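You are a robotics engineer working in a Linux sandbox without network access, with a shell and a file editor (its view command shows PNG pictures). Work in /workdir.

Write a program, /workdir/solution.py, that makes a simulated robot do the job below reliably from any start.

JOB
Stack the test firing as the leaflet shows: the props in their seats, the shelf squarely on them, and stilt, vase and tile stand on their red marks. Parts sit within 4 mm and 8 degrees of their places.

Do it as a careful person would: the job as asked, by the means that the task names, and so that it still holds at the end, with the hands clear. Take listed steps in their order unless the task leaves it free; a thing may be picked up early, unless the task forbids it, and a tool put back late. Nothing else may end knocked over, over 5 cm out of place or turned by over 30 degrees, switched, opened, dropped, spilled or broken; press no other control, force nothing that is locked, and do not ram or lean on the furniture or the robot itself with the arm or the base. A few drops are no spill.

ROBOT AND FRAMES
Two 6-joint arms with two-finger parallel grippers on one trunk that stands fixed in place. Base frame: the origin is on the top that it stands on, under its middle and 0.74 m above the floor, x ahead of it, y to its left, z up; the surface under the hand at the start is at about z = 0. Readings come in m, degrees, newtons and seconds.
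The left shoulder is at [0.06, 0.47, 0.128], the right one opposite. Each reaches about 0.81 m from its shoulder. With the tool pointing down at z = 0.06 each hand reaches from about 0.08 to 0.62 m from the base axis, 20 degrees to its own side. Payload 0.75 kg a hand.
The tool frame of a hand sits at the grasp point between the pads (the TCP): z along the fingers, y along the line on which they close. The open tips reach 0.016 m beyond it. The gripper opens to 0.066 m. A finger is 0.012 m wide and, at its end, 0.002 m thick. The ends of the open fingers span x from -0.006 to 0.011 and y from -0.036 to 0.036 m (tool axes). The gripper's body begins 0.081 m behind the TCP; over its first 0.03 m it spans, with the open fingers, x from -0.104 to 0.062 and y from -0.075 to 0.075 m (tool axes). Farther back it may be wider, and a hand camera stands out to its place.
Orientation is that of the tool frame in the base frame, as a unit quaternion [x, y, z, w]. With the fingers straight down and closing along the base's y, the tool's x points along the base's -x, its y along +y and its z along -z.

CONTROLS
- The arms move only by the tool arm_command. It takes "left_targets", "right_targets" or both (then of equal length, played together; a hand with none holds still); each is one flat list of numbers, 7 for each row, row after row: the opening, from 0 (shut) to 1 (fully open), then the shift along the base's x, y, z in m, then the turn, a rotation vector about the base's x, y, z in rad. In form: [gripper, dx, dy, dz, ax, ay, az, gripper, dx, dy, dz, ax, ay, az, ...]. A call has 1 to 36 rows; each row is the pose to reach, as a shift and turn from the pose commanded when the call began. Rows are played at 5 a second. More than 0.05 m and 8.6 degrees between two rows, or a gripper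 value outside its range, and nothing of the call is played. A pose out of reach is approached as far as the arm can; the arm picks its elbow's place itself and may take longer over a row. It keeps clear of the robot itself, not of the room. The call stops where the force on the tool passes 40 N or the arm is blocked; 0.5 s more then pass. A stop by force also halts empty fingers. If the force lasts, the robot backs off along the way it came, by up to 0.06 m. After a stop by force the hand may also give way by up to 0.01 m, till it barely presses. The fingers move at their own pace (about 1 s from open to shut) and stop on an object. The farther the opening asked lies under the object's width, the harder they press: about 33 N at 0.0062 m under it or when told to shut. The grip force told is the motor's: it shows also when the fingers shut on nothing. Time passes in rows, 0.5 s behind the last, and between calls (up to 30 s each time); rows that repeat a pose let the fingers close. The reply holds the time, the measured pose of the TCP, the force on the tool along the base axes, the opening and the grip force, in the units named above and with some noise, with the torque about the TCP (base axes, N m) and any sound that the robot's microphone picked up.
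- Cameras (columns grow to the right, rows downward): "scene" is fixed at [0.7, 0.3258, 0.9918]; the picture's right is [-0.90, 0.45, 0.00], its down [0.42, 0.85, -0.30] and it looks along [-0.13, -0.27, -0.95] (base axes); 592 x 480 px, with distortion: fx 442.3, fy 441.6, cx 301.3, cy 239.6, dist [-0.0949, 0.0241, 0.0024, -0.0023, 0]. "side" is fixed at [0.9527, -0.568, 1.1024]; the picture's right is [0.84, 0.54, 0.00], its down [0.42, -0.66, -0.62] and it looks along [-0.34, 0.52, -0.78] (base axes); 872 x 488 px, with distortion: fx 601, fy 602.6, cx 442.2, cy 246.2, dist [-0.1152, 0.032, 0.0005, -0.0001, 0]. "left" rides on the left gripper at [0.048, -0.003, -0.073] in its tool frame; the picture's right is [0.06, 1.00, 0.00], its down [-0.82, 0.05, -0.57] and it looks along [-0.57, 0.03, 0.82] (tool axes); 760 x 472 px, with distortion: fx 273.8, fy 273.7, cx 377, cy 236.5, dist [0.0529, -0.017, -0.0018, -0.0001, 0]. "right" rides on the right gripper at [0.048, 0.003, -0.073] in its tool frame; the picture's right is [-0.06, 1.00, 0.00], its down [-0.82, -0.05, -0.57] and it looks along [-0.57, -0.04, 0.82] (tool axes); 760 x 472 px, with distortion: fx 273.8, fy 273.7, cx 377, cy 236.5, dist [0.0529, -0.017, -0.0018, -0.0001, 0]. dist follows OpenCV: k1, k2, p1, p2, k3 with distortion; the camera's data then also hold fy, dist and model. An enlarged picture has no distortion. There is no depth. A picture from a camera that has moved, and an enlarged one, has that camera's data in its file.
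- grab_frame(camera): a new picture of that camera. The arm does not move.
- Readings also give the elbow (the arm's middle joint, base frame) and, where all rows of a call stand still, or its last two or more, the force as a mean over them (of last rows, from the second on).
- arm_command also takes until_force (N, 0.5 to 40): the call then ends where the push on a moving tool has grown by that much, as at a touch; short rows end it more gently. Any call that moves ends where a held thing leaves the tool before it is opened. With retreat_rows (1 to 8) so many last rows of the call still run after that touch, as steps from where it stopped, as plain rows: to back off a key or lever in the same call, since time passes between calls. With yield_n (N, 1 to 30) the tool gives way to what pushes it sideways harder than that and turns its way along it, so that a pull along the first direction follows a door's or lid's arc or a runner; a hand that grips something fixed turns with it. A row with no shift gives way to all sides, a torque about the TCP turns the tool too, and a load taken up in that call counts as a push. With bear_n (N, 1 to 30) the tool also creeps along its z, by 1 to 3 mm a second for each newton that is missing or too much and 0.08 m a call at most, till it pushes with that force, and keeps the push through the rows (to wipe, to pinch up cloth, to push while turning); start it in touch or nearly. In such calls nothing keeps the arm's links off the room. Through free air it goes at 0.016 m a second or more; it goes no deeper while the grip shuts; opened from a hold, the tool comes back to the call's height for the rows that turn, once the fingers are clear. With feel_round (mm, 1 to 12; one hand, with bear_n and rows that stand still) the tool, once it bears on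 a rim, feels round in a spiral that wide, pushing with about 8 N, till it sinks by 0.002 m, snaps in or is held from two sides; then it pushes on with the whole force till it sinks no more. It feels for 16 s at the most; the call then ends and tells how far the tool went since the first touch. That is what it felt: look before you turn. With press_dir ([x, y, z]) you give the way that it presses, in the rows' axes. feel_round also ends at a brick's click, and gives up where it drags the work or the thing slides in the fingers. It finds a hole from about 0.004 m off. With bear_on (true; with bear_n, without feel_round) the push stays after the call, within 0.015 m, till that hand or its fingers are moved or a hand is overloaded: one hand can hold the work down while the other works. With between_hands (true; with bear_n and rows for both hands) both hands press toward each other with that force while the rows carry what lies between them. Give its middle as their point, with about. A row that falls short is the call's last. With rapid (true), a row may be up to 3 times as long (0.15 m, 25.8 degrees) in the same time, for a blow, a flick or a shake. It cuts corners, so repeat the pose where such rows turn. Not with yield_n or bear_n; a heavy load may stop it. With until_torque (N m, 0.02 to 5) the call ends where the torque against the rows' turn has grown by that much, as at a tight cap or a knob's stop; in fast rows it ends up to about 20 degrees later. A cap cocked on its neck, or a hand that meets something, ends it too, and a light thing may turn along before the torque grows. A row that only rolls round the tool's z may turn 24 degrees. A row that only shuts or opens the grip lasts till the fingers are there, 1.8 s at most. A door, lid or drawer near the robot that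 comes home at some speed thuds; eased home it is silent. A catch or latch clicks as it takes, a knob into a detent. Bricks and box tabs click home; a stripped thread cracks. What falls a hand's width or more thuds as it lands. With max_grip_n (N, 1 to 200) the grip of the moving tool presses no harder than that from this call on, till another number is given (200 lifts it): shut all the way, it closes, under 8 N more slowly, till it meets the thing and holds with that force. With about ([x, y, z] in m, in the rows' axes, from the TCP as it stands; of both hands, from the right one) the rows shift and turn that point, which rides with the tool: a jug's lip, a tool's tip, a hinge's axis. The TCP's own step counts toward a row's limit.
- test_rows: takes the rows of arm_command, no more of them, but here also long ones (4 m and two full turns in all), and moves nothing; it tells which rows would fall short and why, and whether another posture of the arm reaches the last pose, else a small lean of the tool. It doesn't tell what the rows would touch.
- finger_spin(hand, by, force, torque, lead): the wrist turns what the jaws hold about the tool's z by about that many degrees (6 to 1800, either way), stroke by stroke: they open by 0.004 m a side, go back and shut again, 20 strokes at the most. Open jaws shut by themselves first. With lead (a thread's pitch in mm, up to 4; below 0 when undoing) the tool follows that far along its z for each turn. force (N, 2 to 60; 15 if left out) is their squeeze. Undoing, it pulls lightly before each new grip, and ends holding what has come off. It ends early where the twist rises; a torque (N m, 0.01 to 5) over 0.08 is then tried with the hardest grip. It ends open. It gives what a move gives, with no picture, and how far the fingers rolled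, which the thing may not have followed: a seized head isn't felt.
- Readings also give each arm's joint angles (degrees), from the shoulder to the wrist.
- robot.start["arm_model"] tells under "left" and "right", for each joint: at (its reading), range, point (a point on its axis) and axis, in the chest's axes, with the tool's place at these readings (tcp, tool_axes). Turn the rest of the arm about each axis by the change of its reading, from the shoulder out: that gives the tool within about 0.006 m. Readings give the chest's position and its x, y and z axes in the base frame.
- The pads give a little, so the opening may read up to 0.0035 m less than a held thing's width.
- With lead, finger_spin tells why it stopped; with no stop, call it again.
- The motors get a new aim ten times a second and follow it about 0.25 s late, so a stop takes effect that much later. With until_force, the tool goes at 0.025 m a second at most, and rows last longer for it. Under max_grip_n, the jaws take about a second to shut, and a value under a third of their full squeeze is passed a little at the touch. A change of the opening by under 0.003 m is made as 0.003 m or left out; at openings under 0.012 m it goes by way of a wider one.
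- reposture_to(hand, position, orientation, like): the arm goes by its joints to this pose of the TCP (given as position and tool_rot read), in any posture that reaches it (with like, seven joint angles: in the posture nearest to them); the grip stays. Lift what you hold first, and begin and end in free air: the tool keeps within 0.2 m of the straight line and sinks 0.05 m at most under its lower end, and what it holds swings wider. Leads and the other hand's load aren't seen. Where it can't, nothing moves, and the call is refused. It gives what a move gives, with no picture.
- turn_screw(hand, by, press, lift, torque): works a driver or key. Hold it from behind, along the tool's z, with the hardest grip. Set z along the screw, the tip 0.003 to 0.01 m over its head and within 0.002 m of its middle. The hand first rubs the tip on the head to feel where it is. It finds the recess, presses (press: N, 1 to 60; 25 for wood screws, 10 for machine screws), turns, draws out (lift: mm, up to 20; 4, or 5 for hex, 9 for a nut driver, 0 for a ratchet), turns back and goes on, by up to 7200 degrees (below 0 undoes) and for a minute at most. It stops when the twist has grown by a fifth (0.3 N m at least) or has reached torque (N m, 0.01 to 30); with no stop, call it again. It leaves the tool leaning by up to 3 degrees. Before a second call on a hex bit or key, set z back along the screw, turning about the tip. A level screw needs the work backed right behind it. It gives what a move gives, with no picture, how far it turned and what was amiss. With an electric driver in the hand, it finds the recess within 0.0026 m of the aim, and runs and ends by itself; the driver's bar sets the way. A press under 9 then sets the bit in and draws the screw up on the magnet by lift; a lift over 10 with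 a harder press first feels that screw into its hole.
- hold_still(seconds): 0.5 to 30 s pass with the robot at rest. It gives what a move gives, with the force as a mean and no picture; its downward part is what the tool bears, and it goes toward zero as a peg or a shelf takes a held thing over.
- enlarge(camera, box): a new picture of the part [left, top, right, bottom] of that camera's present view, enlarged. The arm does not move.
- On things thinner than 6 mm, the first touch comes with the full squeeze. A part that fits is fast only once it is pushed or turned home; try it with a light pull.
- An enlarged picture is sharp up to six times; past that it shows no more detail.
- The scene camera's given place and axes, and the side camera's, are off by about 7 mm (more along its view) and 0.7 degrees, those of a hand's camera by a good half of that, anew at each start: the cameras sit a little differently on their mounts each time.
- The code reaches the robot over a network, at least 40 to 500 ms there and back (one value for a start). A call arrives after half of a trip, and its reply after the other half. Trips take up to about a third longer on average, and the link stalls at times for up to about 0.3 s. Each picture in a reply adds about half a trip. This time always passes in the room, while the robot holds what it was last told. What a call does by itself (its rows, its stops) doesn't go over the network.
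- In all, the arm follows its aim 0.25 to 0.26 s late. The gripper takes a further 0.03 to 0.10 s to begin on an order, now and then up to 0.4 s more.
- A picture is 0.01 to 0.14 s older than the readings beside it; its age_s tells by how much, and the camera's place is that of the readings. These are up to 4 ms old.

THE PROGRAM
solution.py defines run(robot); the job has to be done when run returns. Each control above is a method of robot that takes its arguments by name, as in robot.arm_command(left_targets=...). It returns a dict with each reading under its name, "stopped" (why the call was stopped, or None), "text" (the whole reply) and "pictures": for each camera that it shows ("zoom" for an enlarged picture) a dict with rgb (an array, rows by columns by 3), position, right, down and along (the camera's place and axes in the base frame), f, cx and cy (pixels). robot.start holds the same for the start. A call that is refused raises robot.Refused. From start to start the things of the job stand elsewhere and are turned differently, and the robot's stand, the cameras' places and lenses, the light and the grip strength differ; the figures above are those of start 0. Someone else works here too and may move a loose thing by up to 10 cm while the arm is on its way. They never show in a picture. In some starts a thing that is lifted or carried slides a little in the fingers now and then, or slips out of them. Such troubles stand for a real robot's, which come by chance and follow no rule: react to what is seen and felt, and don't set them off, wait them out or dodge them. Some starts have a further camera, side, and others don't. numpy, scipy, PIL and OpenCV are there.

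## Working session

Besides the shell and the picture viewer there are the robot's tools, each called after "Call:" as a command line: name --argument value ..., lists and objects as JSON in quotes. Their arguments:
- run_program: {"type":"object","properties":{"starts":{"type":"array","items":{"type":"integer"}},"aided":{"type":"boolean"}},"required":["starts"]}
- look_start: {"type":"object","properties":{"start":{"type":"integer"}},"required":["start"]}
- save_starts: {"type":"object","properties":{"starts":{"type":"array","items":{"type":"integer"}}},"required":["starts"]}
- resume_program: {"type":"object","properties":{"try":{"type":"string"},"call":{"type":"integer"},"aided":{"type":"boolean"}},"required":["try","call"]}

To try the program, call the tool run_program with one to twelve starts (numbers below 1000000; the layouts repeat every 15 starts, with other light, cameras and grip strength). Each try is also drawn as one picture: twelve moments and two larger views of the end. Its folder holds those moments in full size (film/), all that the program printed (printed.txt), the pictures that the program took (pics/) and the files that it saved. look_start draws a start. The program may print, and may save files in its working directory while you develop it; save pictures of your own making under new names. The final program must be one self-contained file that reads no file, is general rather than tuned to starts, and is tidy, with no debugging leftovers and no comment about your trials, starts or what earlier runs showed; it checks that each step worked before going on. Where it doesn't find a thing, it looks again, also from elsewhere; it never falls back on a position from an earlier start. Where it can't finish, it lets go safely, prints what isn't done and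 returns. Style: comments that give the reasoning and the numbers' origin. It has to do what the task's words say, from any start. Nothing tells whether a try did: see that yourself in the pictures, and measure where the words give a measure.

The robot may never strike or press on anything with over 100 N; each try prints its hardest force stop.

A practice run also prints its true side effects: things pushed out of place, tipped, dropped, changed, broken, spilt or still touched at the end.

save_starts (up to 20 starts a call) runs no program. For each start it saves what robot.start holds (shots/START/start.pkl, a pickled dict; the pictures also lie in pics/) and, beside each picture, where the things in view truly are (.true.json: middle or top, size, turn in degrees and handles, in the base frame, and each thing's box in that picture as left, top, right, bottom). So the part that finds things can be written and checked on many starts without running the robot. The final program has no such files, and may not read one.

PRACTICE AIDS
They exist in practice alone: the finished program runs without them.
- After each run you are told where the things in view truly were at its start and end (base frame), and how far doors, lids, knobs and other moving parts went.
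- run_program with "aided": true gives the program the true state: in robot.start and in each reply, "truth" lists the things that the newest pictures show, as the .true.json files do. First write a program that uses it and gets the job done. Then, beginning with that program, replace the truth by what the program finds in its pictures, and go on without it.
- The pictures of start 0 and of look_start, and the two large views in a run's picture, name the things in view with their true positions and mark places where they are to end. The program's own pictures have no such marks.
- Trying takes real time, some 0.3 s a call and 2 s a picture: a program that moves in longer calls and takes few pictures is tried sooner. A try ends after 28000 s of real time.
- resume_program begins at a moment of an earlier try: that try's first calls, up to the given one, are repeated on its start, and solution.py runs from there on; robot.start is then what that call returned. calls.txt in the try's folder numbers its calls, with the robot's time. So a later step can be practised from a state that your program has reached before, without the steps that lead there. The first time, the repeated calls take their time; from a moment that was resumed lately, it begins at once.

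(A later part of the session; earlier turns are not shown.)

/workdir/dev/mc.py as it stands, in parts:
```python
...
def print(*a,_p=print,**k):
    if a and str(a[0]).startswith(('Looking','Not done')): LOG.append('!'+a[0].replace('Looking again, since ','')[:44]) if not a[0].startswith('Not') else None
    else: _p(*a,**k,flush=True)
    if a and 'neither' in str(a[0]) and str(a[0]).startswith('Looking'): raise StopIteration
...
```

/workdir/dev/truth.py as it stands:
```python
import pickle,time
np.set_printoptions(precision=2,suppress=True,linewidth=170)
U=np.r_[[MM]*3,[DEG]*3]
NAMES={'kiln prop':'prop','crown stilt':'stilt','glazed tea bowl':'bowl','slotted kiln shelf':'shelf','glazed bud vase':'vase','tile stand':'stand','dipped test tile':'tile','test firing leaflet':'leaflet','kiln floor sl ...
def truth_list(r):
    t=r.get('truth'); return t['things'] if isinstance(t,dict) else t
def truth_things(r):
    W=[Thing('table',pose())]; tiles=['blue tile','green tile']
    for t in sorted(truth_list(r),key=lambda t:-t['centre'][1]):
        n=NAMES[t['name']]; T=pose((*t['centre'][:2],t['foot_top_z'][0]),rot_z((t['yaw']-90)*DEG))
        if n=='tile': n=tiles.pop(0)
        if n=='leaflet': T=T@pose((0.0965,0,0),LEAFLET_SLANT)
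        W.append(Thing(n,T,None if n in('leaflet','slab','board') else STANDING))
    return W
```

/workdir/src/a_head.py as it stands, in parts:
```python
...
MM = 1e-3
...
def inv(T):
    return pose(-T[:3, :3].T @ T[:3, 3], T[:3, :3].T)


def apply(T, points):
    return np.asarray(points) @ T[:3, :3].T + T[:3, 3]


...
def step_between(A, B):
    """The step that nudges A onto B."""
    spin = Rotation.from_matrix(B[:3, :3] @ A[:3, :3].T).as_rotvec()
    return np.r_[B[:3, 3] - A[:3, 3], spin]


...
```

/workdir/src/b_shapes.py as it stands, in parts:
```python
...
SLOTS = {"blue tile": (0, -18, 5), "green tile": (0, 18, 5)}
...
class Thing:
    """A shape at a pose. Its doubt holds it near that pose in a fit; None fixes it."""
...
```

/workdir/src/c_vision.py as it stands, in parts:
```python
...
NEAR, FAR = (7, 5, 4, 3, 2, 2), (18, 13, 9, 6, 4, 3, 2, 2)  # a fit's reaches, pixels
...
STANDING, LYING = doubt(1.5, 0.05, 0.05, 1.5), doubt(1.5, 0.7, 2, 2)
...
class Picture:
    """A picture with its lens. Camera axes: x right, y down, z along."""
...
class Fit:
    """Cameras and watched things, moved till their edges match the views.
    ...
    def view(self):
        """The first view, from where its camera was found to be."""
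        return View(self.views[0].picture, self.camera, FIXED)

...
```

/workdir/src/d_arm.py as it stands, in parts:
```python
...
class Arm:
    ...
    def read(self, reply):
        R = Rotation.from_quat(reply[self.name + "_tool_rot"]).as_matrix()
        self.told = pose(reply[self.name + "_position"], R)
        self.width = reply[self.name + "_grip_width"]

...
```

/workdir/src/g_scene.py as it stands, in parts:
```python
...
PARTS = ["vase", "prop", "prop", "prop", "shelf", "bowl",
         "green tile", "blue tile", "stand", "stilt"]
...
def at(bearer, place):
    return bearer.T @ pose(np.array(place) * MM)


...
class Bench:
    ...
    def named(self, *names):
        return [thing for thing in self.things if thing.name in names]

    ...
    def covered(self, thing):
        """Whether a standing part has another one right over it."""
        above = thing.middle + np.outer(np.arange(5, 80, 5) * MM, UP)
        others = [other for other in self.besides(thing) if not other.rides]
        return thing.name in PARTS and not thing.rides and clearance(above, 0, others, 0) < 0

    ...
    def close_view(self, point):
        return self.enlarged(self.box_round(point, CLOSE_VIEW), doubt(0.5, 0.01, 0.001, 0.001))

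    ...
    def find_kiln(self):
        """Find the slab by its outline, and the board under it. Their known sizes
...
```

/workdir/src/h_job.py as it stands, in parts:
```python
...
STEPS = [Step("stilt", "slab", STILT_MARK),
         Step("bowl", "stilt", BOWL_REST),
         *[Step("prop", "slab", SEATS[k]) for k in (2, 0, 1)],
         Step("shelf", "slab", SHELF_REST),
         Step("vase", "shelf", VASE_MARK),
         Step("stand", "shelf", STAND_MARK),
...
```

Call:
run_program --starts '[158,159,160,161,162,163,164,165,166,167,168,169]' --aided false

```text
start 158: the program ran to its end; ended at 773 s after 457 calls; force stops 0; side effects: none; picture: runs/055_start158/film.png
truly, at the start (base frame, m): kiln prop middle [0.54, -0.205, 0.044], turned 90.0 degrees; kiln prop middle [0.528, -0.143, 0.044], turned 90.0 degrees; kiln prop middle [0.54, -0.081, 0.044], turned 90.0 degrees; crown stilt middle [0.54, 0.25, 0.019], turned 90.0 degrees; glazed tea bowl middle [0.54, 0.345, 0.03], turned 90.0 degrees; slotted kiln shelf middle [0.4, 0.325, 0.047], turned 90.0 degrees; glazed bud vase middle [0.385, -0.2, 0.047], turned 90.0 degrees; tile stand middle [0.457, -0.11, 0.021], turned 90.0 degrees; dipped test tile middle [0.37, -0.06, 0.042], turned 90.0 degrees; dipped test tile middle [0.37, -0.12, 0.042], turned 90.0 degrees; test firing leaflet middle [0.164, 0.157, 0.133], turned 91.0 degrees; kiln floor slab middle [0.435, 0.09, 0.027], turned 90.0 degrees; kiln ware board middle [0.455, 0.09, 0.021], turned 90.0 degrees
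truly, at the end (base frame, m): kiln prop middle [0.477, 0.029, 0.07], turned 100.0 degrees; kiln prop middle [0.388, 0.09, 0.07], turned 133.0 degrees; kiln prop middle [0.477, 0.152, 0.07], turned 101.0 degrees; crown stilt middle [0.453, 0.091, 0.049], turned -29.0 degrees; glazed tea bowl middle [0.453, 0.09, 0.074], turned 140.0 degrees; slotted kiln shelf middle [0.435, 0.089, 0.107], turned 90.0 degrees; glazed bud vase middle [0.397, 0.091, 0.147], turned 110.0 degrees; tile stand middle [0.475, 0.09, 0.121], turned 89.0 degrees; dipped test tile middle [0.475, 0.072, 0.142], turned 89.0 degrees; dipped test tile middle [0.475, 0.107, 0.142], turned 89.0 degrees; test firing leaflet middle [0.164, 0.157, 0.133], turned 91.0 degrees

start 159: the program ran to its end; ended at 881 s after 407 calls; force stops 0; side effects: none; picture: runs/055_start159/film.png
truly, at the start (base frame, m): kiln prop middle [0.54, -0.205, 0.044], turned 90.0 degrees; kiln prop middle [0.528, -0.143, 0.044], turned 90.0 degrees; kiln prop middle [0.54, -0.081, 0.044], turned 90.0 degrees; crown stilt middle [0.54, 0.25, 0.019], turned 90.0 degrees; glazed tea bowl middle [0.54, 0.345, 0.03], turned 90.0 degrees; slotted kiln shelf middle [0.4, 0.325, 0.047], turned 90.0 degrees; glazed bud vase middle [0.385, -0.2, 0.047], turned 90.0 degrees; tile stand middle [0.457, -0.11, 0.021], turned 90.0 degrees; dipped test tile middle [0.37, -0.06, 0.042], turned 90.0 degrees; dipped test tile middle [0.37, -0.12, 0.042], turned 90.0 degrees; test firing leaflet middle [0.178, 0.063, 0.133], turned 86.0 degrees; kiln floor slab middle [0.435, 0.09, 0.027], turned 90.0 degrees; kiln ware board middle [0.455, 0.09, 0.021], turned 90.0 degrees
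truly, at the end (base frame, m): kiln prop middle [0.388, 0.09, 0.07], turned -160.0 degrees; kiln prop middle [0.477, 0.028, 0.07], turned 169.0 degrees; kiln prop middle [0.477, 0.152, 0.07], turned 99.0 degrees; crown stilt middle [0.453, 0.091, 0.049], turned 90.0 degrees; glazed tea bowl middle [0.453, 0.09, 0.074], turned -40.0 degrees; slotted kiln shelf middle [0.436, 0.091, 0.107], turned 90.0 degrees; glazed bud vase middle [0.398, 0.092, 0.147], turned 50.0 degrees; tile stand middle [0.476, 0.091, 0.121], turned 90.0 degrees; dipped test tile middle [0.476, 0.073, 0.142], turned 90.0 degrees; dipped test tile middle [0.476, 0.109, 0.142], turned 90.0 degrees

start 160: the program ran to its end; ended at 822 s after 411 calls; force stops 0; side effects: none; picture: runs/055_start160/film.png
truly, at the start (base frame, m): kiln prop middle [0.54, -0.305, 0.044], turned 90.0 degrees; kiln prop middle [0.528, -0.243, 0.044], turned 90.0 degrees; kiln prop middle [0.54, -0.181, 0.044], turned 90.0 degrees; crown stilt middle [0.54, 0.15, 0.019], turned 90.0 degrees; glazed tea bowl middle [0.54, 0.245, 0.03], turned 90.0 degrees; slotted kiln shelf middle [0.4, 0.225, 0.047], turned 90.0 degrees; glazed bud vase middle [0.385, -0.3, 0.047], turned 90.0 degrees; tile stand middle [0.457, -0.21, 0.021], turned 90.0 degrees; dipped test tile middle [0.37, -0.16, 0.042], turned 90.0 degrees; dipped test tile middle [0.37, -0.22, 0.042], turned 90.0 degrees; test firing leaflet middle [0.186, 0.094, 0.133], turned 92.0 degrees; kiln floor slab middle [0.435, -0.01, 0.027], turned 90.0 degrees; kiln ware board middle [0.455, -0.01, 0.021], turned 90.0 degrees
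truly, at the end (base frame, m): kiln prop middle [0.478, -0.072, 0.07], turned 160.0 degrees; kiln prop middle [0.389, -0.01, 0.07], turned 110.0 degrees; kiln prop middle [0.477, 0.053, 0.07], turned 121.0 degrees; crown stilt middle [0.454, -0.01, 0.049], turned 90.0 degrees; glazed tea bowl middle [0.455, -0.011, 0.074], turned 1.0 degrees; slotted kiln shelf middle [0.436, -0.01, 0.107], turned 90.0 degrees; glazed bud vase middle [0.4, -0.009, 0.147], turned -90.0 degrees; tile stand middle [0.477, -0.009, 0.121], turned 89.0 degrees; dipped test tile middle [0.476, -0.028, 0.142], turned 89.0 degrees; dipped test tile middle [0.478, 0.008, 0.142], turned 90.0 degrees
Looking again, since the stilt is not where it was.

start 161: the program ran to its end; ended at 841 s after 426 calls; force stops 0; side effects: none; picture: runs/055_start161/film.png
truly, at the start (base frame, m): kiln prop middle [0.54, -0.205, 0.044], turned 90.0 degrees; kiln prop middle [0.528, -0.143, 0.044], turned 90.0 degrees; kiln prop middle [0.54, -0.081, 0.044], turned 90.0 degrees; crown stilt middle [0.54, 0.25, 0.019], turned 90.0 degrees; glazed tea bowl middle [0.54, 0.345, 0.03], turned 90.0 degrees; slotted kiln shelf middle [0.4, 0.325, 0.047], turned 90.0 degrees; glazed bud vase middle [0.385, -0.2, 0.047], turned 90.0 degrees; tile stand middle [0.457, -0.11, 0.021], turned 90.0 degrees; dipped test tile middle [0.37, -0.06, 0.042], turned 90.0 degrees; dipped test tile middle [0.37, -0.12, 0.042], turned 90.0 degrees; test firing leaflet middle [0.18, 0.077, 0.133], turned 93.0 degrees; kiln floor slab middle [0.435, 0.09, 0.027], turned 90.0 degrees; kiln ware board middle [0.455, 0.09, 0.021], turned 90.0 degrees
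truly, at the end (base frame, m): kiln prop middle [0.389, 0.091, 0.07], turned 40.0 degrees; kiln prop middle [0.478, 0.029, 0.07], turned 162.0 degrees; kiln prop middle [0.477, 0.153, 0.07], turned 70.0 degrees; crown stilt middle [0.453, 0.089, 0.049], turned -150.0 degrees; glazed tea bowl middle [0.454, 0.089, 0.074], turned -179.0 degrees; slotted kiln shelf middle [0.437, 0.09, 0.107], turned 90.0 degrees; glazed bud vase middle [0.399, 0.091, 0.147], turned 51.0 degrees; tile stand middle [0.476, 0.09, 0.121], turned 91.0 degrees; dipped test tile middle [0.476, 0.072, 0.142], turned 90.0 degrees; dipped test tile middle [0.476, 0.108, 0.142], turned 91.0 degrees

start 162: the program ran to its end; ended at 967 s after 492 calls; force stops 0; side effects: none; picture: runs/055_start162/film.png
truly, at the start (base frame, m): kiln prop middle [0.54, -0.205, 0.044], turned 90.0 degrees; kiln prop middle [0.528, -0.143, 0.044], turned 90.0 degrees; kiln prop middle [0.54, -0.081, 0.044], turned 90.0 degrees; crown stilt middle [0.54, 0.25, 0.019], turned 90.0 degrees; glazed tea bowl middle [0.54, 0.345, 0.03], turned 90.0 degrees; slotted kiln shelf middle [0.4, 0.325, 0.047], turned 90.0 degrees; glazed bud vase middle [0.385, -0.2, 0.047], turned 90.0 degrees; tile stand middle [0.457, -0.11, 0.021], turned 90.0 degrees; dipped test tile middle [0.37, -0.06, 0.042], turned 90.0 degrees; dipped test tile middle [0.37, -0.12, 0.042], turned 90.0 degrees; test firing leaflet middle [0.176, 0.074, 0.133], turned 86.0 degrees; kiln floor slab middle [0.435, 0.09, 0.027], turned 90.0 degrees; kiln ware board middle [0.455, 0.09, 0.021], turned 90.0 degrees
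truly, at the end (base frame, m): kiln prop middle [0.389, 0.091, 0.07], turned 157.0 degrees; kiln prop middle [0.477, 0.029, 0.07], turned 166.0 degrees; kiln prop middle [0.478, 0.152, 0.07], turned 80.0 degrees; crown stilt middle [0.453, 0.09, 0.049], turned -28.0 degrees; glazed tea bowl middle [0.454, 0.09, 0.074], turned -91.0 degrees; slotted kiln shelf middle [0.435, 0.09, 0.107], turned 90.0 degrees; glazed bud vase middle [0.398, 0.09, 0.147], turned -40.0 degrees; tile stand middle [0.476, 0.09, 0.121], turned 90.0 degrees; dipped test tile middle [0.476, 0.072, 0.142], turned 90.0 degrees; dipped test tile middle [0.476, 0.108, 0.142], turned 90.0 degrees
Looking again, since the stilt is not where it was.

start 163: the program ran to its end; ended at 833 s after 431 calls; force stops 0; side effects: none; picture: runs/055_start163/film.png
truly, at the start (base frame, m): kiln prop middle [0.54, -0.205, 0.044], turned 90.0 degrees; kiln prop middle [0.528, -0.143, 0.044], turned 90.0 degrees; kiln prop middle [0.54, -0.081, 0.044], turned 90.0 degrees; crown stilt middle [0.54, 0.25, 0.019], turned 90.0 degrees; glazed tea bowl middle [0.54, 0.345, 0.03], turned 90.0 degrees; slotted kiln shelf middle [0.4, 0.325, 0.047], turned 90.0 degrees; glazed bud vase middle [0.385, -0.2, 0.047], turned 90.0 degrees; tile stand middle [0.457, -0.11, 0.021], turned 90.0 degrees; dipped test tile middle [0.37, -0.06, 0.042], turned 90.0 degrees; dipped test tile middle [0.37, -0.12, 0.042], turned 90.0 degrees; test firing leaflet middle [0.172, 0.124, 0.133], turned 94.0 degrees; kiln floor slab middle [0.435, 0.09, 0.027], turned 90.0 degrees; kiln ware board middle [0.455, 0.09, 0.021], turned 90.0 degrees
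truly, at the end (base frame, m): kiln prop middle [0.388, 0.09, 0.07], turned -160.0 degrees; kiln prop middle [0.477, 0.028, 0.07], turned 41.0 degrees; kiln prop middle [0.477, 0.152, 0.07], turned -67.0 degrees; crown stilt middle [0.453, 0.089, 0.049], turned -150.0 degrees; glazed tea bowl middle [0.454, 0.089, 0.074], turned -143.0 degrees; slotted kiln shelf middle [0.435, 0.089, 0.107], turned 90.0 degrees; glazed bud vase middle [0.398, 0.09, 0.147], turned 11.0 degrees; tile stand middle [0.475, 0.089, 0.121], turned 90.0 degrees; dipped test tile middle [0.475, 0.072, 0.142], turned 90.0 degrees; dipped test tile middle [0.475, 0.107, 0.142], turned 89.0 degrees

start 164: the program ran to its end; ended at 768 s after 407 calls; force stops 0; side effects: none; picture: runs/055_start164/film.png
truly, at the start (base frame, m): kiln prop middle [0.54, -0.205, 0.044], turned 90.0 degrees; kiln prop middle [0.528, -0.143, 0.044], turned 90.0 degrees; kiln prop middle [0.54, -0.081, 0.044], turned 90.0 degrees; crown stilt middle [0.54, 0.25, 0.019], turned 90.0 degrees; glazed tea bowl middle [0.54, 0.345, 0.03], turned 90.0 degrees; slotted kiln shelf middle [0.4, 0.325, 0.047], turned 90.0 degrees; glazed bud vase middle [0.385, -0.2, 0.047], turned 90.0 degrees; tile stand middle [0.457, -0.11, 0.021], turned 90.0 degrees; dipped test tile middle [0.37, -0.06, 0.042], turned 90.0 degrees; dipped test tile middle [0.37, -0.12, 0.042], turned 90.0 degrees; test firing leaflet middle [0.193, 0.155, 0.133], turned 88.0 degrees; kiln floor slab middle [0.435, 0.09, 0.027], turned 90.0 degrees; kiln ware board middle [0.455, 0.09, 0.021], turned 90.0 degrees
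truly, at the end (base frame, m): kiln prop middle [0.478, 0.028, 0.07], turned 153.0 degrees; kiln prop middle [0.389, 0.09, 0.07], turned 162.0 degrees; kiln prop middle [0.478, 0.152, 0.07], turned 110.0 degrees; crown stilt middle [0.454, 0.09, 0.049], turned -30.0 degrees; glazed tea bowl middle [0.455, 0.09, 0.074], turned 100.0 degrees; slotted kiln shelf middle [0.437, 0.089, 0.107], turned 90.0 degrees; glazed bud vase middle [0.4, 0.091, 0.147], turned -40.0 degrees; tile stand middle [0.475, 0.09, 0.121], turned 90.0 degrees; dipped test tile middle [0.476, 0.072, 0.142], turned 90.0 degrees; dipped test tile middle [0.475, 0.108, 0.142], turned 90.0 degrees; test firing leaflet middle [0.193, 0.155, 0.133], turned 88.0 degrees

start 165: the program ran to its end; ended at 771 s after 402 calls; force stops 0; side effects: none; picture: runs/055_start165/film.png
truly, at the start (base frame, m): kiln prop middle [0.54, -0.205, 0.044], turned 90.0 degrees; kiln prop middle [0.528, -0.143, 0.044], turned 90.0 degrees; kiln prop middle [0.54, -0.081, 0.044], turned 90.0 degrees; crown stilt middle [0.54, 0.25, 0.019], turned 90.0 degrees; glazed tea bowl middle [0.54, 0.345, 0.03], turned 90.0 degrees; slotted kiln shelf middle [0.4, 0.325, 0.047], turned 90.0 degrees; glazed bud vase middle [0.385, -0.2, 0.047], turned 90.0 degrees; tile stand middle [0.457, -0.11, 0.021], turned 90.0 degrees; dipped test tile middle [0.37, -0.06, 0.042], turned 90.0 degrees; dipped test tile middle [0.37, -0.12, 0.042], turned 90.0 degrees; test firing leaflet middle [0.181, 0.025, 0.133], turned 89.0 degrees; kiln floor slab middle [0.435, 0.09, 0.027], turned 90.0 degrees; kiln ware board middle [0.455, 0.09, 0.021], turned 90.0 degrees
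truly, at the end (base frame, m): kiln prop middle [0.477, 0.029, 0.07], turned 129.0 degrees; kiln prop middle [0.388, 0.091, 0.07], turned 139.0 degrees; kiln prop middle [0.477, 0.152, 0.07], turned 109.0 degrees; crown stilt middle [0.452, 0.09, 0.049], turned -31.0 degrees; glazed tea bowl middle [0.453, 0.091, 0.074], turned 130.0 degrees; slotted kiln shelf middle [0.435, 0.089, 0.107], turned 90.0 degrees; glazed bud vase middle [0.398, 0.091, 0.147], turned 120.0 degrees; tile stand middle [0.475, 0.089, 0.121], turned 91.0 degrees; dipped test tile middle [0.475, 0.071, 0.142], turned 90.0 degrees; dipped test tile middle [0.475, 0.107, 0.142], turned 91.0 degrees

start 166: the program ran to its end; ended at 703 s after 391 calls; force stops 0; side effects: none; picture: runs/055_start166/film.png
truly, at the start (base frame, m): kiln prop middle [0.54, -0.205, 0.044], turned 90.0 degrees; kiln prop middle [0.528, -0.143, 0.044], turned 90.0 degrees; kiln prop middle [0.54, -0.081, 0.044], turned 90.0 degrees; crown stilt middle [0.54, 0.25, 0.019], turned 90.0 degrees; glazed tea bowl middle [0.54, 0.345, 0.03], turned 90.0 degrees; slotted kiln shelf middle [0.4, 0.325, 0.047], turned 90.0 degrees; glazed bud vase middle [0.385, -0.2, 0.047], turned 90.0 degrees; tile stand middle [0.457, -0.11, 0.021], turned 90.0 degrees; dipped test tile middle [0.37, -0.06, 0.042], turned 90.0 degrees; dipped test tile middle [0.37, -0.12, 0.042], turned 90.0 degrees; test firing leaflet middle [0.19, 0.134, 0.133], turned 88.0 degrees; kiln floor slab middle [0.435, 0.09, 0.027], turned 90.0 degrees; kiln ware board middle [0.455, 0.09, 0.021], turned 90.0 degrees
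truly, at the end (base frame, m): kiln prop middle [0.477, 0.028, 0.07], turned 127.0 degrees; kiln prop middle [0.389, 0.09, 0.07], turned 138.0 degrees; kiln prop middle [0.477, 0.152, 0.07], turned 69.0 degrees; crown stilt middle [0.452, 0.09, 0.049], turned 89.0 degrees; glazed tea bowl middle [0.453, 0.09, 0.074], turned 70.0 degrees; slotted kiln shelf middle [0.435, 0.09, 0.107], turned 90.0 degrees; glazed bud vase middle [0.399, 0.091, 0.147], turned 130.0 degrees; tile stand middle [0.475, 0.089, 0.121], turned 90.0 degrees; dipped test tile middle [0.475, 0.071, 0.142], turned 89.0 degrees; dipped test tile middle [0.476, 0.108, 0.142], turned 90.0 degrees

start 167: the program ran to its end; ended at 768 s after 431 calls; force stops 0; side effects: none; picture: runs/055_start167/film.png
truly, at the start (base frame, m): kiln prop middle [0.54, -0.205, 0.044], turned 90.0 degrees; kiln prop middle [0.528, -0.143, 0.044], turned 90.0 degrees; kiln prop middle [0.54, -0.081, 0.044], turned 90.0 degrees; crown stilt middle [0.54, 0.25, 0.019], turned 90.0 degrees; glazed tea bowl middle [0.54, 0.345, 0.03], turned 90.0 degrees; slotted kiln shelf middle [0.4, 0.325, 0.047], turned 90.0 degrees; glazed bud vase middle [0.385, -0.2, 0.047], turned 90.0 degrees; tile stand middle [0.457, -0.11, 0.021], turned 90.0 degrees; dipped test tile middle [0.37, -0.06, 0.042], turned 90.0 degrees; dipped test tile middle [0.37, -0.12, 0.042], turned 90.0 degrees; test firing leaflet middle [0.167, 0.078, 0.133], turned 93.0 degrees; kiln floor slab middle [0.435, 0.09, 0.027], turned 90.0 degrees; kiln ware board middle [0.455, 0.09, 0.021], turned 90.0 degrees
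truly, at the end (base frame, m): kiln prop middle [0.477, 0.028, 0.07], turned 160.0 degrees; kiln prop middle [0.389, 0.09, 0.07], turned 169.0 degrees; kiln prop middle [0.478, 0.152, 0.07], turned 121.0 degrees; crown stilt middle [0.454, 0.091, 0.049], turned -30.0 degrees; glazed tea bowl middle [0.453, 0.091, 0.074], turned -80.0 degrees; slotted kiln shelf middle [0.437, 0.089, 0.107], turned 90.0 degrees; glazed bud vase middle [0.399, 0.088, 0.147], turned -30.0 degrees; tile stand middle [0.477, 0.087, 0.121], turned 89.0 degrees; dipped test tile middle [0.476, 0.069, 0.142], turned 90.0 degrees; dipped test tile middle [0.477, 0.106, 0.142], turned 89.0 degrees

start 168: the program ran to its end; ended at 765 s after 389 calls; force stops 0; side effects: none; picture: runs/055_start168/film.png
truly, at the start (base frame, m): kiln prop middle [0.54, -0.205, 0.044], turned 90.0 degrees; kiln prop middle [0.528, -0.143, 0.044], turned 90.0 degrees; kiln prop middle [0.54, -0.081, 0.044], turned 90.0 degrees; crown stilt middle [0.54, 0.25, 0.019], turned 90.0 degrees; glazed tea bowl middle [0.54, 0.345, 0.03], turned 90.0 degrees; slotted kiln shelf middle [0.4, 0.325, 0.047], turned 90.0 degrees; glazed bud vase middle [0.385, -0.2, 0.047], turned 90.0 degrees; tile stand middle [0.457, -0.11, 0.021], turned 90.0 degrees; dipped test tile middle [0.37, -0.06, 0.042], turned 90.0 degrees; dipped test tile middle [0.37, -0.12, 0.042], turned 90.0 degrees; kiln floor slab middle [0.435, 0.09, 0.027], turned 90.0 degrees; test firing leaflet middle [0.167, 0.009, 0.133], turned 89.0 degrees; kiln ware board middle [0.455, 0.09, 0.021], turned 90.0 degrees
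truly, at the end (base frame, m): kiln prop middle [0.388, 0.09, 0.07], turned 39.0 degrees; kiln prop middle [0.477, 0.028, 0.07], turned 30.0 degrees; kiln prop middle [0.477, 0.152, 0.07], turned 100.0 degrees; crown stilt middle [0.454, 0.089, 0.049], turned -28.0 degrees; glazed tea bowl middle [0.453, 0.089, 0.074], turned 101.0 degrees; slotted kiln shelf middle [0.436, 0.089, 0.107], turned 90.0 degrees; glazed bud vase middle [0.399, 0.089, 0.147], turned 50.0 degrees; tile stand middle [0.476, 0.09, 0.121], turned 90.0 degrees; dipped test tile middle [0.476, 0.072, 0.142], turned 90.0 degrees; dipped test tile middle [0.476, 0.108, 0.142], turned 90.0 degrees

start 169: the program ran to its end; ended at 696 s after 401 calls; force stops 0; side effects: none; picture: runs/055_start169/film.png
truly, at the start (base frame, m): kiln prop middle [0.54, -0.205, 0.044], turned 90.0 degrees; kiln prop middle [0.528, -0.143, 0.044], turned 90.0 degrees; kiln prop middle [0.54, -0.081, 0.044], turned 90.0 degrees; crown stilt middle [0.54, 0.25, 0.019], turned 90.0 degrees; glazed tea bowl middle [0.54, 0.345, 0.03], turned 90.0 degrees; slotted kiln shelf middle [0.4, 0.325, 0.047], turned 90.0 degrees; glazed bud vase middle [0.385, -0.2, 0.047], turned 90.0 degrees; tile stand middle [0.457, -0.11, 0.021], turned 90.0 degrees; dipped test tile middle [0.37, -0.06, 0.042], turned 90.0 degrees; dipped test tile middle [0.37, -0.12, 0.042], turned 90.0 degrees; test firing leaflet middle [0.181, 0.018, 0.133], turned 94.0 degrees; kiln floor slab middle [0.435, 0.09, 0.027], turned 90.0 degrees; kiln ware board middle [0.455, 0.09, 0.021], turned 90.0 degrees
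truly, at the end (base frame, m): kiln prop middle [0.388, 0.09, 0.07], turned 30.0 degrees; kiln prop middle [0.478, 0.028, 0.07], turned 20.0 degrees; kiln prop middle [0.477, 0.152, 0.07], turned 59.0 degrees; crown stilt middle [0.452, 0.09, 0.049], turned -29.0 degrees; glazed tea bowl middle [0.453, 0.091, 0.074], turned -68.0 degrees; slotted kiln shelf middle [0.436, 0.091, 0.107], turned 90.0 degrees; glazed bud vase middle [0.399, 0.09, 0.147], turned 0.0 degrees; tile stand middle [0.475, 0.092, 0.121], turned 89.0 degrees; dipped test tile middle [0.475, 0.075, 0.142], turned 89.0 degrees; dipped test tile middle [0.475, 0.11, 0.142], turned 89.0 degrees
```

```bash
cd /workdir; cat dev/sum.py | head -40; cat dev/trace.py | head -80; tail -30 runs/052_start123/printed.txt | cut -c1-220
```

```text
# summary of runs: true end errors (from the last survey's truth where aided), troubles, tries
import sys,re,glob,pickle,numpy as np
for d in sorted(sum((glob.glob(f'/workdir/runs/{a}*') for a in sys.argv[1:]),[]),key=lambda s:(s[:17],int(s.split('start')[1]))):
    try: T=open(d+'/trace.txt').read()
    except: continue
    parts=re.split(r'(?=CARRY )',T)[1:]; out=[]
    for p in parts:
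        m=re.match(r'CARRY (\w+)(?: tile)? (\w)\w+ cost \S+ tilt (\S+)',p); put=p.split(' PUT')[1] if ' PUT' in p else ''
        out.append(f"{m[1][:5]}{m[2].upper()}{m[3]}:{len(re.findall('look#',put))}"+('v' if ' 2V' in put else '')+('!' if 'TROUBLE' in p else '')+('D' if 'DG' in p else ''))
    print(d.split('/')[-1],' '.join(out))
    for l in re.findall(r'(?:TROUBLE|STOPPED|TRUE-MOVE).*',T): print('    ',l[:150])
# development only: tracing
import traceback,zlib,sys
AIDED=[0]; LOG=[]; OUT=open('trace.txt','w')
def say(*a): print(*a,file=OUT,flush=True)
def _pack(p): return {**p,'rgb':cv2.imencode('.jpg',p['rgb'][...,::-1],[1,93])[1]}
class Spy:
    def __init__(s,r): s.r=r; s.start=r.start; s.Refused=r.Refused; s.last=r.start; s.n=0; s.t=0; s.truth=None; s.pics={}
    def watch(s):
        old=s.__dict__.setdefault('old',{})
        for n in {t['name'] for t in s.truth}:
            now=[t for t in s.truth if t['name']==n]; seen=old.setdefault(n,[])
            for t in now:
                c=np.array(t['centre'])
                if not seen or min(norm(c-x) for x in seen)>0.003:
                    if s.t>20 and not (FOCUS[0] and FOCUS[0].rides and NAMES[n]==FOCUS[0].name.split()[-1]): say(f"  TRUE-MOVE {n} {c} yaw {t['yaw']} tilt {t['tilt']} t {s.t:.0f}")
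                    seen.append(c)
    def __getattr__(s,k):
        f=getattr(s.r,k)
        def g(**kw):
            s.last=f(**kw); s.n+=1; s.t=s.last.get('time',s.t)
            s.pics.update(s.last.get('pictures') or {})
            if 'left_wrist_force' in s.last: s.read=s.last
            if s.last.get('truth'): s.truth=truth_list(s.last); s.watch()
            if s.last.get('stopped'): say('STOPPED',s.last['text'][:300])
            return s.last
        return g
def true_of(h,thing):
    spy=h.robot; s=[t for t in truth_list(spy.start) if t['name']=='kiln floor slab'][0]
    T=pose((*s['centre'][:2],0.012))@inv(h.bench.named('slab')[0].T)@thing.T; m=apply(T,thing.shape.middle)
    ts=[t for t in spy.truth or [] if NAMES[t['name']]==thing.name.split()[-1]]
    if not ts: return ''
    t=min(ts,key=lambda t:norm(t['centre']-m))
    return f"e {((m-t['centre'])/MM).round(1)} {wrap(yaw_of(T)-(t['yaw']-90)*DEG,thing.shape.period or 1e-9)/DEG:.1f} tl {t.get('tilt')}"
GOAL=[None]
def extra(h):
    if not (h.held and GOAL[0]): return ''
    b=[t for t in h.bench.named('shelf','stand','stilt') if not t.rides and norm(t.p-GOAL[0]()[:3,3])<0.06]
    return f"off {(step_between(GOAL[0](),h.held.T)/U).round(1)}"+(f" B {true_of(h,max(b,key=lambda t:t.p[2]))}" if b else '')
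_look=Hand.look
def look(h,*a,**k):
    st=dict(n=h.robot.n+1,hand=h.name,error=h.error.copy(),cov=h.error_cov.copy(),q=h.q.copy(),width=h.width,mount=h.mount,sought=h.bench.things.index(a[0]) if a else None,grasp=h.grasp,gs=h.grip_share,gripped=h.gripped,things=[(t.name,t.T.copy(),t.doubt,t.rides) for t in h.bench.things])
    before=h.tool; g0=h.grasp; t0=time.process_time(); fit=None
    try:
        fit=_look(h,*a,**k); return fit
    finally:
        st['pic']=_pack(h.robot.pics[h.name]); st['above']=_pack(h.robot.pics['zoom']) if k.get('from_above') else None; st['scam']=h.bench.camera; st['truth']=h.robot.truth; LOG.append(st)
        f=h.held or FOCUS[0]
        say(f"  look#{len(LOG)-1} t{h.robot.t:.0f} {h.name[0]} sh {fit.share if fit else 0:.2f}{' 2V %d %.2f'%fit.match(h.held,1) if fit and len(fit.views)>1 else ' 1V' if k.get('from_above') else ''} corr {step_between(before,h.tool)/U} cpu {time.process_time()-t0:.1f}",
            f"| {f.name} {f.points} {f.share:.2f} {true_of(h,f) if AIDED[0] else ''}" if f else '', extra(h) if AIDED[0] else '', f"DG {(step_between(g0,h.grasp)/U).round(1)}" if h.held and size_of(step_between(g0,h.grasp))>1.2*MM else '',
            'LOW '+' '.join(f'{t.name}:{t.points}:{t.share:.2f}' for t in low) if (low:=[t for t in h.bench.watched if t.points>=20 and t.share<0.45 and t.name!='leaflet' and not h.bench.covered(t)]) else '')
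Hand.look=look; FOCUS=[None]
def traced(cls,name,text):
    f=getattr(cls,name)
    def g(s,*a,**k):
        pre=text(s,*a,**k)
        if isinstance(pre,str): say(pre)
        r=f(s,*a,**k)
        if callable(pre): say(pre())
        return r
    setattr(cls,name,g)
def force(h): return np.array(h.robot.read[h.name+'_wrist_force'])
traced(Hand,'slide',lambda h,T,*a,**k:(lambda d=step_between(h.tool,T)/U,g=h.grasp if h.held else pose():f"  slide {d[:3].round(1)} miss {(step_between(T@g,h.tool@g)/U).round(1)} Fz {force(h)[2]}"))
traced(Hand,'travel',lambda h,q,*a,**k:(lambda:f"  travel {h.name} {q/DEG} miss {step_between(h.forward(q),h.told)/U} w {h.width/MM:.1f} F {force(h)}"))
traced(Hand,'set_fingers',lambda h,w:(lambda T=h.told:f"  fingers {w/MM:.0f} -> {h.width/MM:.1f} moved {step_between(T,h.told)/U} F {force(h)}"))
def _c(c,*a,**k):
    GOAL[0]=None; trip=c.trip; thing=FOCUS[0]=trip.thing; r=c.hand.robot
    return f"CARRY {thing.name} {trip.hand.name} cost {trip.cost:.1f} tilt {trip.grip.key[2]} w {trip.grip.width/MM:.0f} call {r.n} t {r.t:.0f}"
traced(Carry,'run',_c)
traced(Hand,'find_mount',lambda h:(lambda:f'  mount {h.name} {h.mount_share:.2f}'))
traced(Arm,'press',lambda h,by:(lambda z=h.told[2,3]:f'  press {(h.told[2,3]-z)/MM:.1f} Fz {force(h)[2]}'))
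traced(Carry,'put',lambda c,goal,*a,**k:GOAL.__setitem__(0,goal) or f' PUT call {c.hand.robot.n}')
SC=[]
def _s(b):
    rec=dict(things=[(t.name,t.T.copy()) for t in b.things],camera=b.camera); t0=time.process_time()
    def after():
        rec.update(pic=_pack(b.robot.pics['scene']),zooms=[_pack(dict(rgb=v.picture.rgb,f=v.picture.f[0],cx=v.picture.centre[0],cy=v.picture.centre[1])) for _,v in b.zooms[:8]],truth=b.robot.truth,after=[(t.name,t.T.copy()) for t in b.things]); SC.append(rec)
        S=inv(b.named('slab')[0].T); old=rec['things']
        ch=[t for t in b.watched if not any(n==t.name and norm(T[:3,3]-t.p)<0.003 for n,T in old)]
        near=[t for t in b.named(*PARTS) if norm(apply(S,t.p)[:2])<0.1]
        return f"SURVEY#{len(SC)-1} cpu {time.process_time()-t0:.0f} z{len(b.zooms)} missing {b.missing} new {[t.name for t in ch] if len(old)>1 else ''} "+' '.join(f"{t.name[:5]}{(apply(S,t.p)[:2]/MM).round(1)}" for t in near)
looks 99 real 925 cpu 185
```

```bash
cd /workdir; for d in runs/052_start* runs/047_start* runs/046_start*; do echo "$(basename $d): $(grep SURVEY $d/trace.txt | grep -o 'stand\[[^]]*\]' | tr -s ' ' | tail -3 | tr '\n' ' ') $(grep SURVEY $d/trace.txt | tail -1 | grep -o 'shelf\[[^]]*\]' | tr -s ' ')  $(grep -h 'CARRY stand' $d/trace.txt | tail -1 | cut -d' ' -f3,7)"; done; ls runs/055_start167/pics | grep png | tail -75 | tr '\n' ' '
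```

```text
052_start123: stand[40.7 0.7] stand[40.5 -0.1] stand[41. 0.5]  shelf[0.7 0.2]  right 50
052_start124: stand[40.5 0.7] stand[40.7 -0.5] stand[41. -0.9]  shelf[ 0.8 -0.3]  right 50
052_start125: stand[39.1 -0.2] stand[39.4 0.2] stand[39.3 0.1]  shelf[-0.7 -0.3]  right 50
052_start126: stand[39.9 1.2] stand[39.2 0.9] stand[39.7 1.5]  shelf[0.2 0.7]  right 50
052_start127: stand[39.5 0.3] stand[40.1 0.5] stand[42. 1.]  shelf[0.7 0.4]  right -60
052_start128: stand[40.3 0.2] stand[39.9 -0.4] stand[40.7 0.1]  shelf[ 0.8 -0.1]  right 50
052_start129: stand[41. 0.2] stand[40. -0.6] stand[40.8 -0.3]  shelf[ 0.5 -1.2]  right 50
052_start130: stand[39.7 -0.2] stand[41.1 0.8] stand[39.9 0.3]  shelf[ 0.7 -1.1]  right -30
052_start131: stand[40.3 0.9] stand[41.1 0.5] stand[40.8 0.6]  shelf[ 0.6 -0.7]  right 50
052_start132: stand[41. 0.2] stand[41. 0.2] stand[40.8 1.1]  shelf[ 0.7 -0.7]  right 50
052_start133: stand[40.4 -0.9] stand[40.8 0.7] stand[41.2 1.6]  shelf[ 1. -0.2]  right 50
052_start84: stand[40.4 0.2] stand[40. 0.6] stand[40.5 1. ]  shelf[ 0.3 -0.8]  right 50
047_start111:    
047_start112:    
047_start113:    
047_start114:    
047_start115:    
047_start116:    
047_start117:    
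047_start118:    
047_start119:    
047_start120:    
047_start121:    
047_start122:    
046_start100: stand[40.8 -0.1] stand[40. -0.8] stand[39.5 -0.8]  shelf[ 0.9 -0.2]  right -30
046_start101: stand[41. 0.1] stand[40.6 -0.3] stand[39.9 -0.9]  shelf[-0.1 -0.7]  right 50
046_start102: stand[40.7 -0.2] stand[40.8 0. ] stand[40.9 0.6]  shelf[ 0.3 -0.6]  right 50
046_start103: stand[40.4 -2. ] stand[39.8 -0.8] stand[40.4 0.6]  shelf[ 1.1 -0.7]  right 50
046_start104: stand[41.1 3.8] stand[40. 0.6] stand[40.3 -0.3]  shelf[ 1. -0.4]  right 50
046_start105: stand[39.8 -0.8] stand[40.1 0.5] stand[40. 0.8]  shelf[ 1.2 -0.2]  right 50
046_start106: stand[39.2 0.8] stand[40.5 1.2] stand[41.5 0.4]  shelf[ 0.2 -0.2]  right 50
046_start107: stand[39.7 0.2] stand[40.4 -1.5] stand[39.7 -1.3]  shelf[ 0.3 -0.9]  right 50
046_start108: stand[40.6 0.5] stand[40.3 0.3] stand[40.6 2.5]  shelf[0.4 0.2]  right 50
046_start109: stand[40.2 -0.5] stand[40.5 -2.9] stand[40.7 0.8]  shelf[ 0.3 -0.8]  right 50
046_start110: stand[41. 1.2] stand[40.5 1.2] stand[39.7 -0.6]  shelf[0. 0.1]  right 50
046_start99: stand[40.2 0.1] stand[39.4 0.2] stand[39.3 1.1]  shelf[ 0.6 -0.3]  right 50
318_left.png 321_left.png 325_left.png 326_zoom.png 328_left.png 329_zoom.png 331_left.png 332_zoom.png 335_left.png 338_scene.png 339_zoom.png 340_zoom.png 341_zoom.png 345_right.png 347_right.png 349_right.png 352_right.png 357_right.png 358_zoom.png 360_right.png 361_zoom.png 363_right.png 364_zoom.png 367_right.png 368_zoom.png 370_right.png 371_zoom.png 374_right.png 378_scene.png 379_zoom.png 380_zoom.png 383_right.png 385_right.png 387_right.png 390_right.png 393_right.png 394_zoom.png 397_right.png 398_zoom.png 400_right.png 401_zoom.png 404_right.png 407_scene.png 408_zoom.png 409_zoom.png 413_left.png 416_left.png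 422_left.png 426_left.png 427_zoom.png 429_left.png 430_zoom.png 432_left.png 433_zoom.png 435_left.png 436_zoom.png 439_left.png 441_scene.png 442_zoom.png 443_zoom.png 447_right.png 449_right.png 451_right.png 454_right.png 457_right.png 458_zoom.png 460_right.png 461_zoom.png 463_right.png 464_zoom.png 467_right.png 468_zoom.png 471_right.png 474_scene.png 475_zoom.png grep: runs/047_start111/trace.txt: No such file or directory
grep: runs/047_start111/trace.txt: No such file or directory
grep: runs/047_start111/trace.txt: No such file or directory
grep: runs/047_start112/trace.txt: No such file or directory
grep: runs/047_start112/trace.txt: No such file or directory
grep: runs/047_start112/trace.txt: No such file or directory
grep: runs/047_start113/trace.txt: No such file or directory
grep: runs/047_start113/trace.txt: No such file or directory
grep: runs/047_start113/trace.txt: No such file or directory
grep: runs/047_start114/trace.txt: No such file or directory
grep: runs/047_start114/trace.txt: No such file or directory
grep: runs/047_start114/trace.txt: No such file or directory
grep: runs/047_start115/trace.txt: No such file or directory
grep: runs/047_start115/trace.txt: No such file or directory
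grep: runs/047_start115/trace.txt: No such file or directory
grep: runs/047_start116/trace.txt: No such file or directory
grep: runs/047_start116/trace.txt: No such file or directory
grep: runs/047_start116/trace.txt: No such file or directory
grep: runs/047_start117/trace.txt: No such file or directory
grep: runs/047_start117/trace.txt: No such file or directory
grep: runs/047_start117/trace.txt: No such file or directory
grep: runs/047_start118/trace.txt: No such file or directory
grep: runs/047_start118/trace.txt: No such file or directory
grep: runs/047_start118/trace.txt: No such file or directory
grep: runs/047_start119/trace.txt: No such file or directory
grep: runs/047_start119/trace.txt: No such file or directory
grep: runs/047_start119/trace.txt: No such file or directory
grep: runs/047_start120/trace.txt: No such file or directory
grep: runs/047_start120/trace.txt: No such file or directory
grep: runs/047_start120/trace.txt: No such file or directory
grep: runs/047_start121/trace.txt: No such file or directory
grep: runs/047_start121/trace.txt: No such file or directory
grep: runs/047_start121/trace.txt: No such file or directory
grep: runs/047_start122/trace.txt: No such file or directory
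grep: runs/047_start122/trace.txt: No such file or directory
grep: runs/047_start122/trace.txt: No such file or directory
```

```bash
cd /workdir; export OMP_NUM_THREADS=1; cat runs/055_start167/pics/475_zoom.json | head -c 700; echo; cat > dev/t98.py <<'E'
exec(open('/workdir/dev/ld.py').read())
def load(f):
    d=json.load(open(f[:-4]+'.json')); d={k:(np.array(v) if isinstance(v,list) else v) for k,v in d.items()}; d['rgb']=cv2.imread(f)[...,::-1].copy(); return d
for run in sys.argv[1:]:
    F=sorted(glob.glob(f'/workdir/runs/{run}/pics/*.png')); F=[f for f in F if not os.path.basename(f).startswith('000')]
    sc=[i for i,f in enumerate(F) if 'scene' in f]
    class R:
        i=sc[0]
        def enlarge(camera,box):
            R.i+=1; return {'pictures':{'zoom':load(F[R.i])}}
    b=Bench(R); b.whole=Picture(load(F[sc[0]])); b.find_kiln(); slab=b.named('slab')[0]; base=list(b.things)
    print(run)
    for k,i in enumerate(sc[-5:]):
        b.things=list(base); 
        for st in STEPS[:6+k]:
            b.things.append(Thing(st.name,at(b.named(st.bearer)[0],st.place),STANDING))
        R.i=i
        for _ in range(3): R.i=i; b.confirm_one=None; view=b.close_view(at(slab,(0,0,70))[:3,3]); parts=[p for p in b.named(*PARTS) if not b.covered(p)]; fit=Fit([view],b.things,b.things[1:3]+parts,NEAR); [setattr(p,'T',fit.seen[p].T) for p in parts]
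        S=inv(slab.T); print('  ',os.path.basename(F[i]),' '.join(f"{t.name[:5]}{(apply(S,t.p)[:2]/MM).round(1)}{fit.seen[t].share:.2f}" for t in b.named('shelf','vase','stand',*SLOTS)), 'cam',(step_between(view.camera,fit.camera)/U)[:2])
E
python dev/t98.py 055_start167 054_start150 053_start142 054_start148 055_start169 055_start160 054_start155
```

```text
{"position": [0.8353, 0.3937, 1.3051], "right": [-0.7652, 0.6438, 0.0], "down": [0.6043, 0.7183, -0.3446], "along": [-0.2218, -0.2637, -0.9387], "f": 3102.0, "cx": 67.1, "cy": 341.0, "age_s": 0.032}
055_start167
   338_scene.png shelf[ 0.6 -0.5]0.97 cam [-0.27 -0.3 ]
   378_scene.png shelf[ 0.6 -0.5]0.94 vase[-37.3  -0.6]0.61 cam [-0.29 -0.31]
   407_scene.png shelf[ 0.7 -0.5]0.95 vase[-37.3  -0.6]0.61 stand[41.2  0.2]0.97 cam [-0.29 -0.31]
   441_scene.png shelf[ 0.7 -0.5]0.94 vase[-37.3  -0.6]0.61 stand[41.2 -0.3]0.97 green[41.1 18.3]1.00 cam [-0.29 -0.31]
   474_scene.png shelf[ 0.6 -0.5]0.93 vase[-37.3  -0.6]0.65 stand[40.5 -2. ]0.86 green[40.8 16.7]0.98 blue [ 39.6 -19.7]1.00 cam [-0.28 -0.3 ]
054_start150
   291_scene.png shelf[ 0.4 -0.2]0.98 cam [-0.21 -0.38]
   342_scene.png shelf[ 0.4 -0.2]0.97 vase[-37.3  -0.9]0.77 cam [-0.22 -0.4 ]
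   371_scene.png shelf[ 0.3 -0.2]0.98 vase[-37.3  -0.9]0.75 stand[40.5 -0.3]0.94 cam [-0.22 -0.41]
   405_scene.png shelf[ 0.3 -0.2]0.97 vase[-37.3  -0.9]0.74 stand[39.9  0.2]0.92 green[39.9 17.7]1.00 cam [-0.22 -0.41]
   448_scene.png shelf[ 0.3 -0.2]0.98 vase[-37.3  -0.9]0.74 stand[40.1  2. ]0.92 green[40.1 19.6]0.98 blue [ 40.5 -16.1]1.00 cam [-0.22 -0.42]
053_start142
   295_scene.png shelf[-0.  -0.9]0.84 cam [-0.26 -0.54]
   326_scene.png shelf[-0.  -0.9]0.88 vase[-35.6  -0.8]0.57 cam [-0.26 -0.55]
   363_scene.png shelf[-0.1 -0.9]0.86 vase[-35.5  -0.8]0.58 stand[39.8 -0.1]0.97 cam [-0.25 -0.55]
   410_scene.png shelf[-0.  -0.8]0.86 vase[-35.5  -0.8]0.59 stand[40.2  0.7]0.91 green[40.1 18.4]1.00 cam [-0.27 -0.6 ]
   444_scene.png shelf[-0.  -0.8]0.86 vase[-35.5  -0.8]0.60 stand[39.7  0.3]0.97 green[39.9 18. ]1.00 blue [ 39.9 -18.5]0.98 cam [-0.27 -0.59]
054_start148
   268_scene.png shelf[ 0.  -0.1]0.93 cam [-0.15 -0.03]
   310_scene.png shelf[-0.  -0.1]0.89 vase[-36.2  -0.3]0.68 cam [-0.16 -0.05]
   339_scene.png shelf[-0.  -0.1]0.90 vase[-36.2  -0.3]0.66 stand[39.1 -0.1]0.98 cam [-0.16 -0.06]
   381_scene.png shelf[-0.  -0.1]0.90 vase[-36.2  -0.3]0.69 stand[38.8  0.2]0.99 green[38.7 17.5]0.95 cam [-0.16 -0.05]
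   416_scene.png shelf[-0.  -0.1]0.89 vase[-36.2  -0.2]0.70 stand[39.9  1. ]0.91 green[39.7 18.2]0.95 blue [ 40.4 -17.3]1.00 cam [-0.18 -0.07]
055_start169
   298_scene.png shelf[0.1 0.3]1.00 cam [-0.06 -0.21]
   334_scene.png shelf[0.1 0.2]0.99 vase[-36.2  -0. ]0.81 cam [-0.06 -0.22]
   363_scene.png shelf[0.1 0.2]0.99 vase[-36.2  -0. ]0.82 stand[40.5  0.2]0.98 cam [-0.06 -0.22]
   398_scene.png shelf[0.1 0.3]1.00 vase[-36.2  -0.1]0.85 stand[40.2  0.2]0.89 green[40.  17.7]0.72 cam [-0.06 -0.22]
   441_scene.png shelf[0.1 0.3]0.99 vase[-36.2   0. ]0.84 stand[39.7  1.9]0.67 green[38.8 19.6]0.85 blue [ 39.2 -15.7]0.65 cam [-0.06 -0.23]
055_start160
   323_scene.png shelf[0.9 0.4]0.94 cam [-0.21 -0.02]
   354_scene.png shelf[0.8 0.4]0.93 vase[-35.5   0.9]0.73 cam [-0.23 -0.08]
   383_scene.png shelf[0.8 0.4]0.94 vase[-35.5   0.9]0.71 stand[39.5  0.4]0.99 cam [-0.23 -0.03]
   417_scene.png shelf[0.9 0.4]0.94 vase[-35.5   1. ]0.72 stand[41.8  0.3]0.83 green[42.  17.8]1.00 cam [-0.23 -0.02]
   451_scene.png shelf[0.9 0.4]0.95 vase[-35.5   0.9]0.74 stand[41.5  0.5]0.71 green[42.1 18.1]1.00 blue [ 40.6 -17.7]1.00 cam [-0.23 -0.1 ]
054_start155
   440_scene.png shelf[ 0.6 -0.3]1.00 cam [-0.36 -0.1 ]
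   509_scene.png shelf[-0.2 -0.4]0.98 vase[-36.3   1.3]0.73 cam [-0.65 -0.2 ]
   539_scene.png shelf[-0.2 -0.4]0.98 vase[-36.6   1.5]0.73 stand[39.3  0.4]0.99 cam [-0.66 -0.21]
   573_scene.png shelf[-0.2 -0.4]0.98 vase[-36.3   1.3]0.72 stand[39.   0.2]0.99 green[39.1 17.9]0.92 cam [-0.65 -0.15]
   617_scene.png shelf[-0.2 -0.4]0.98 vase[-36.3   1.4]0.73 stand[39.4 -1. ]0.89 green[39.5 16.7]1.00 blue [ 39.2 -18.9]0.98 cam [-0.67 -0.21]
```

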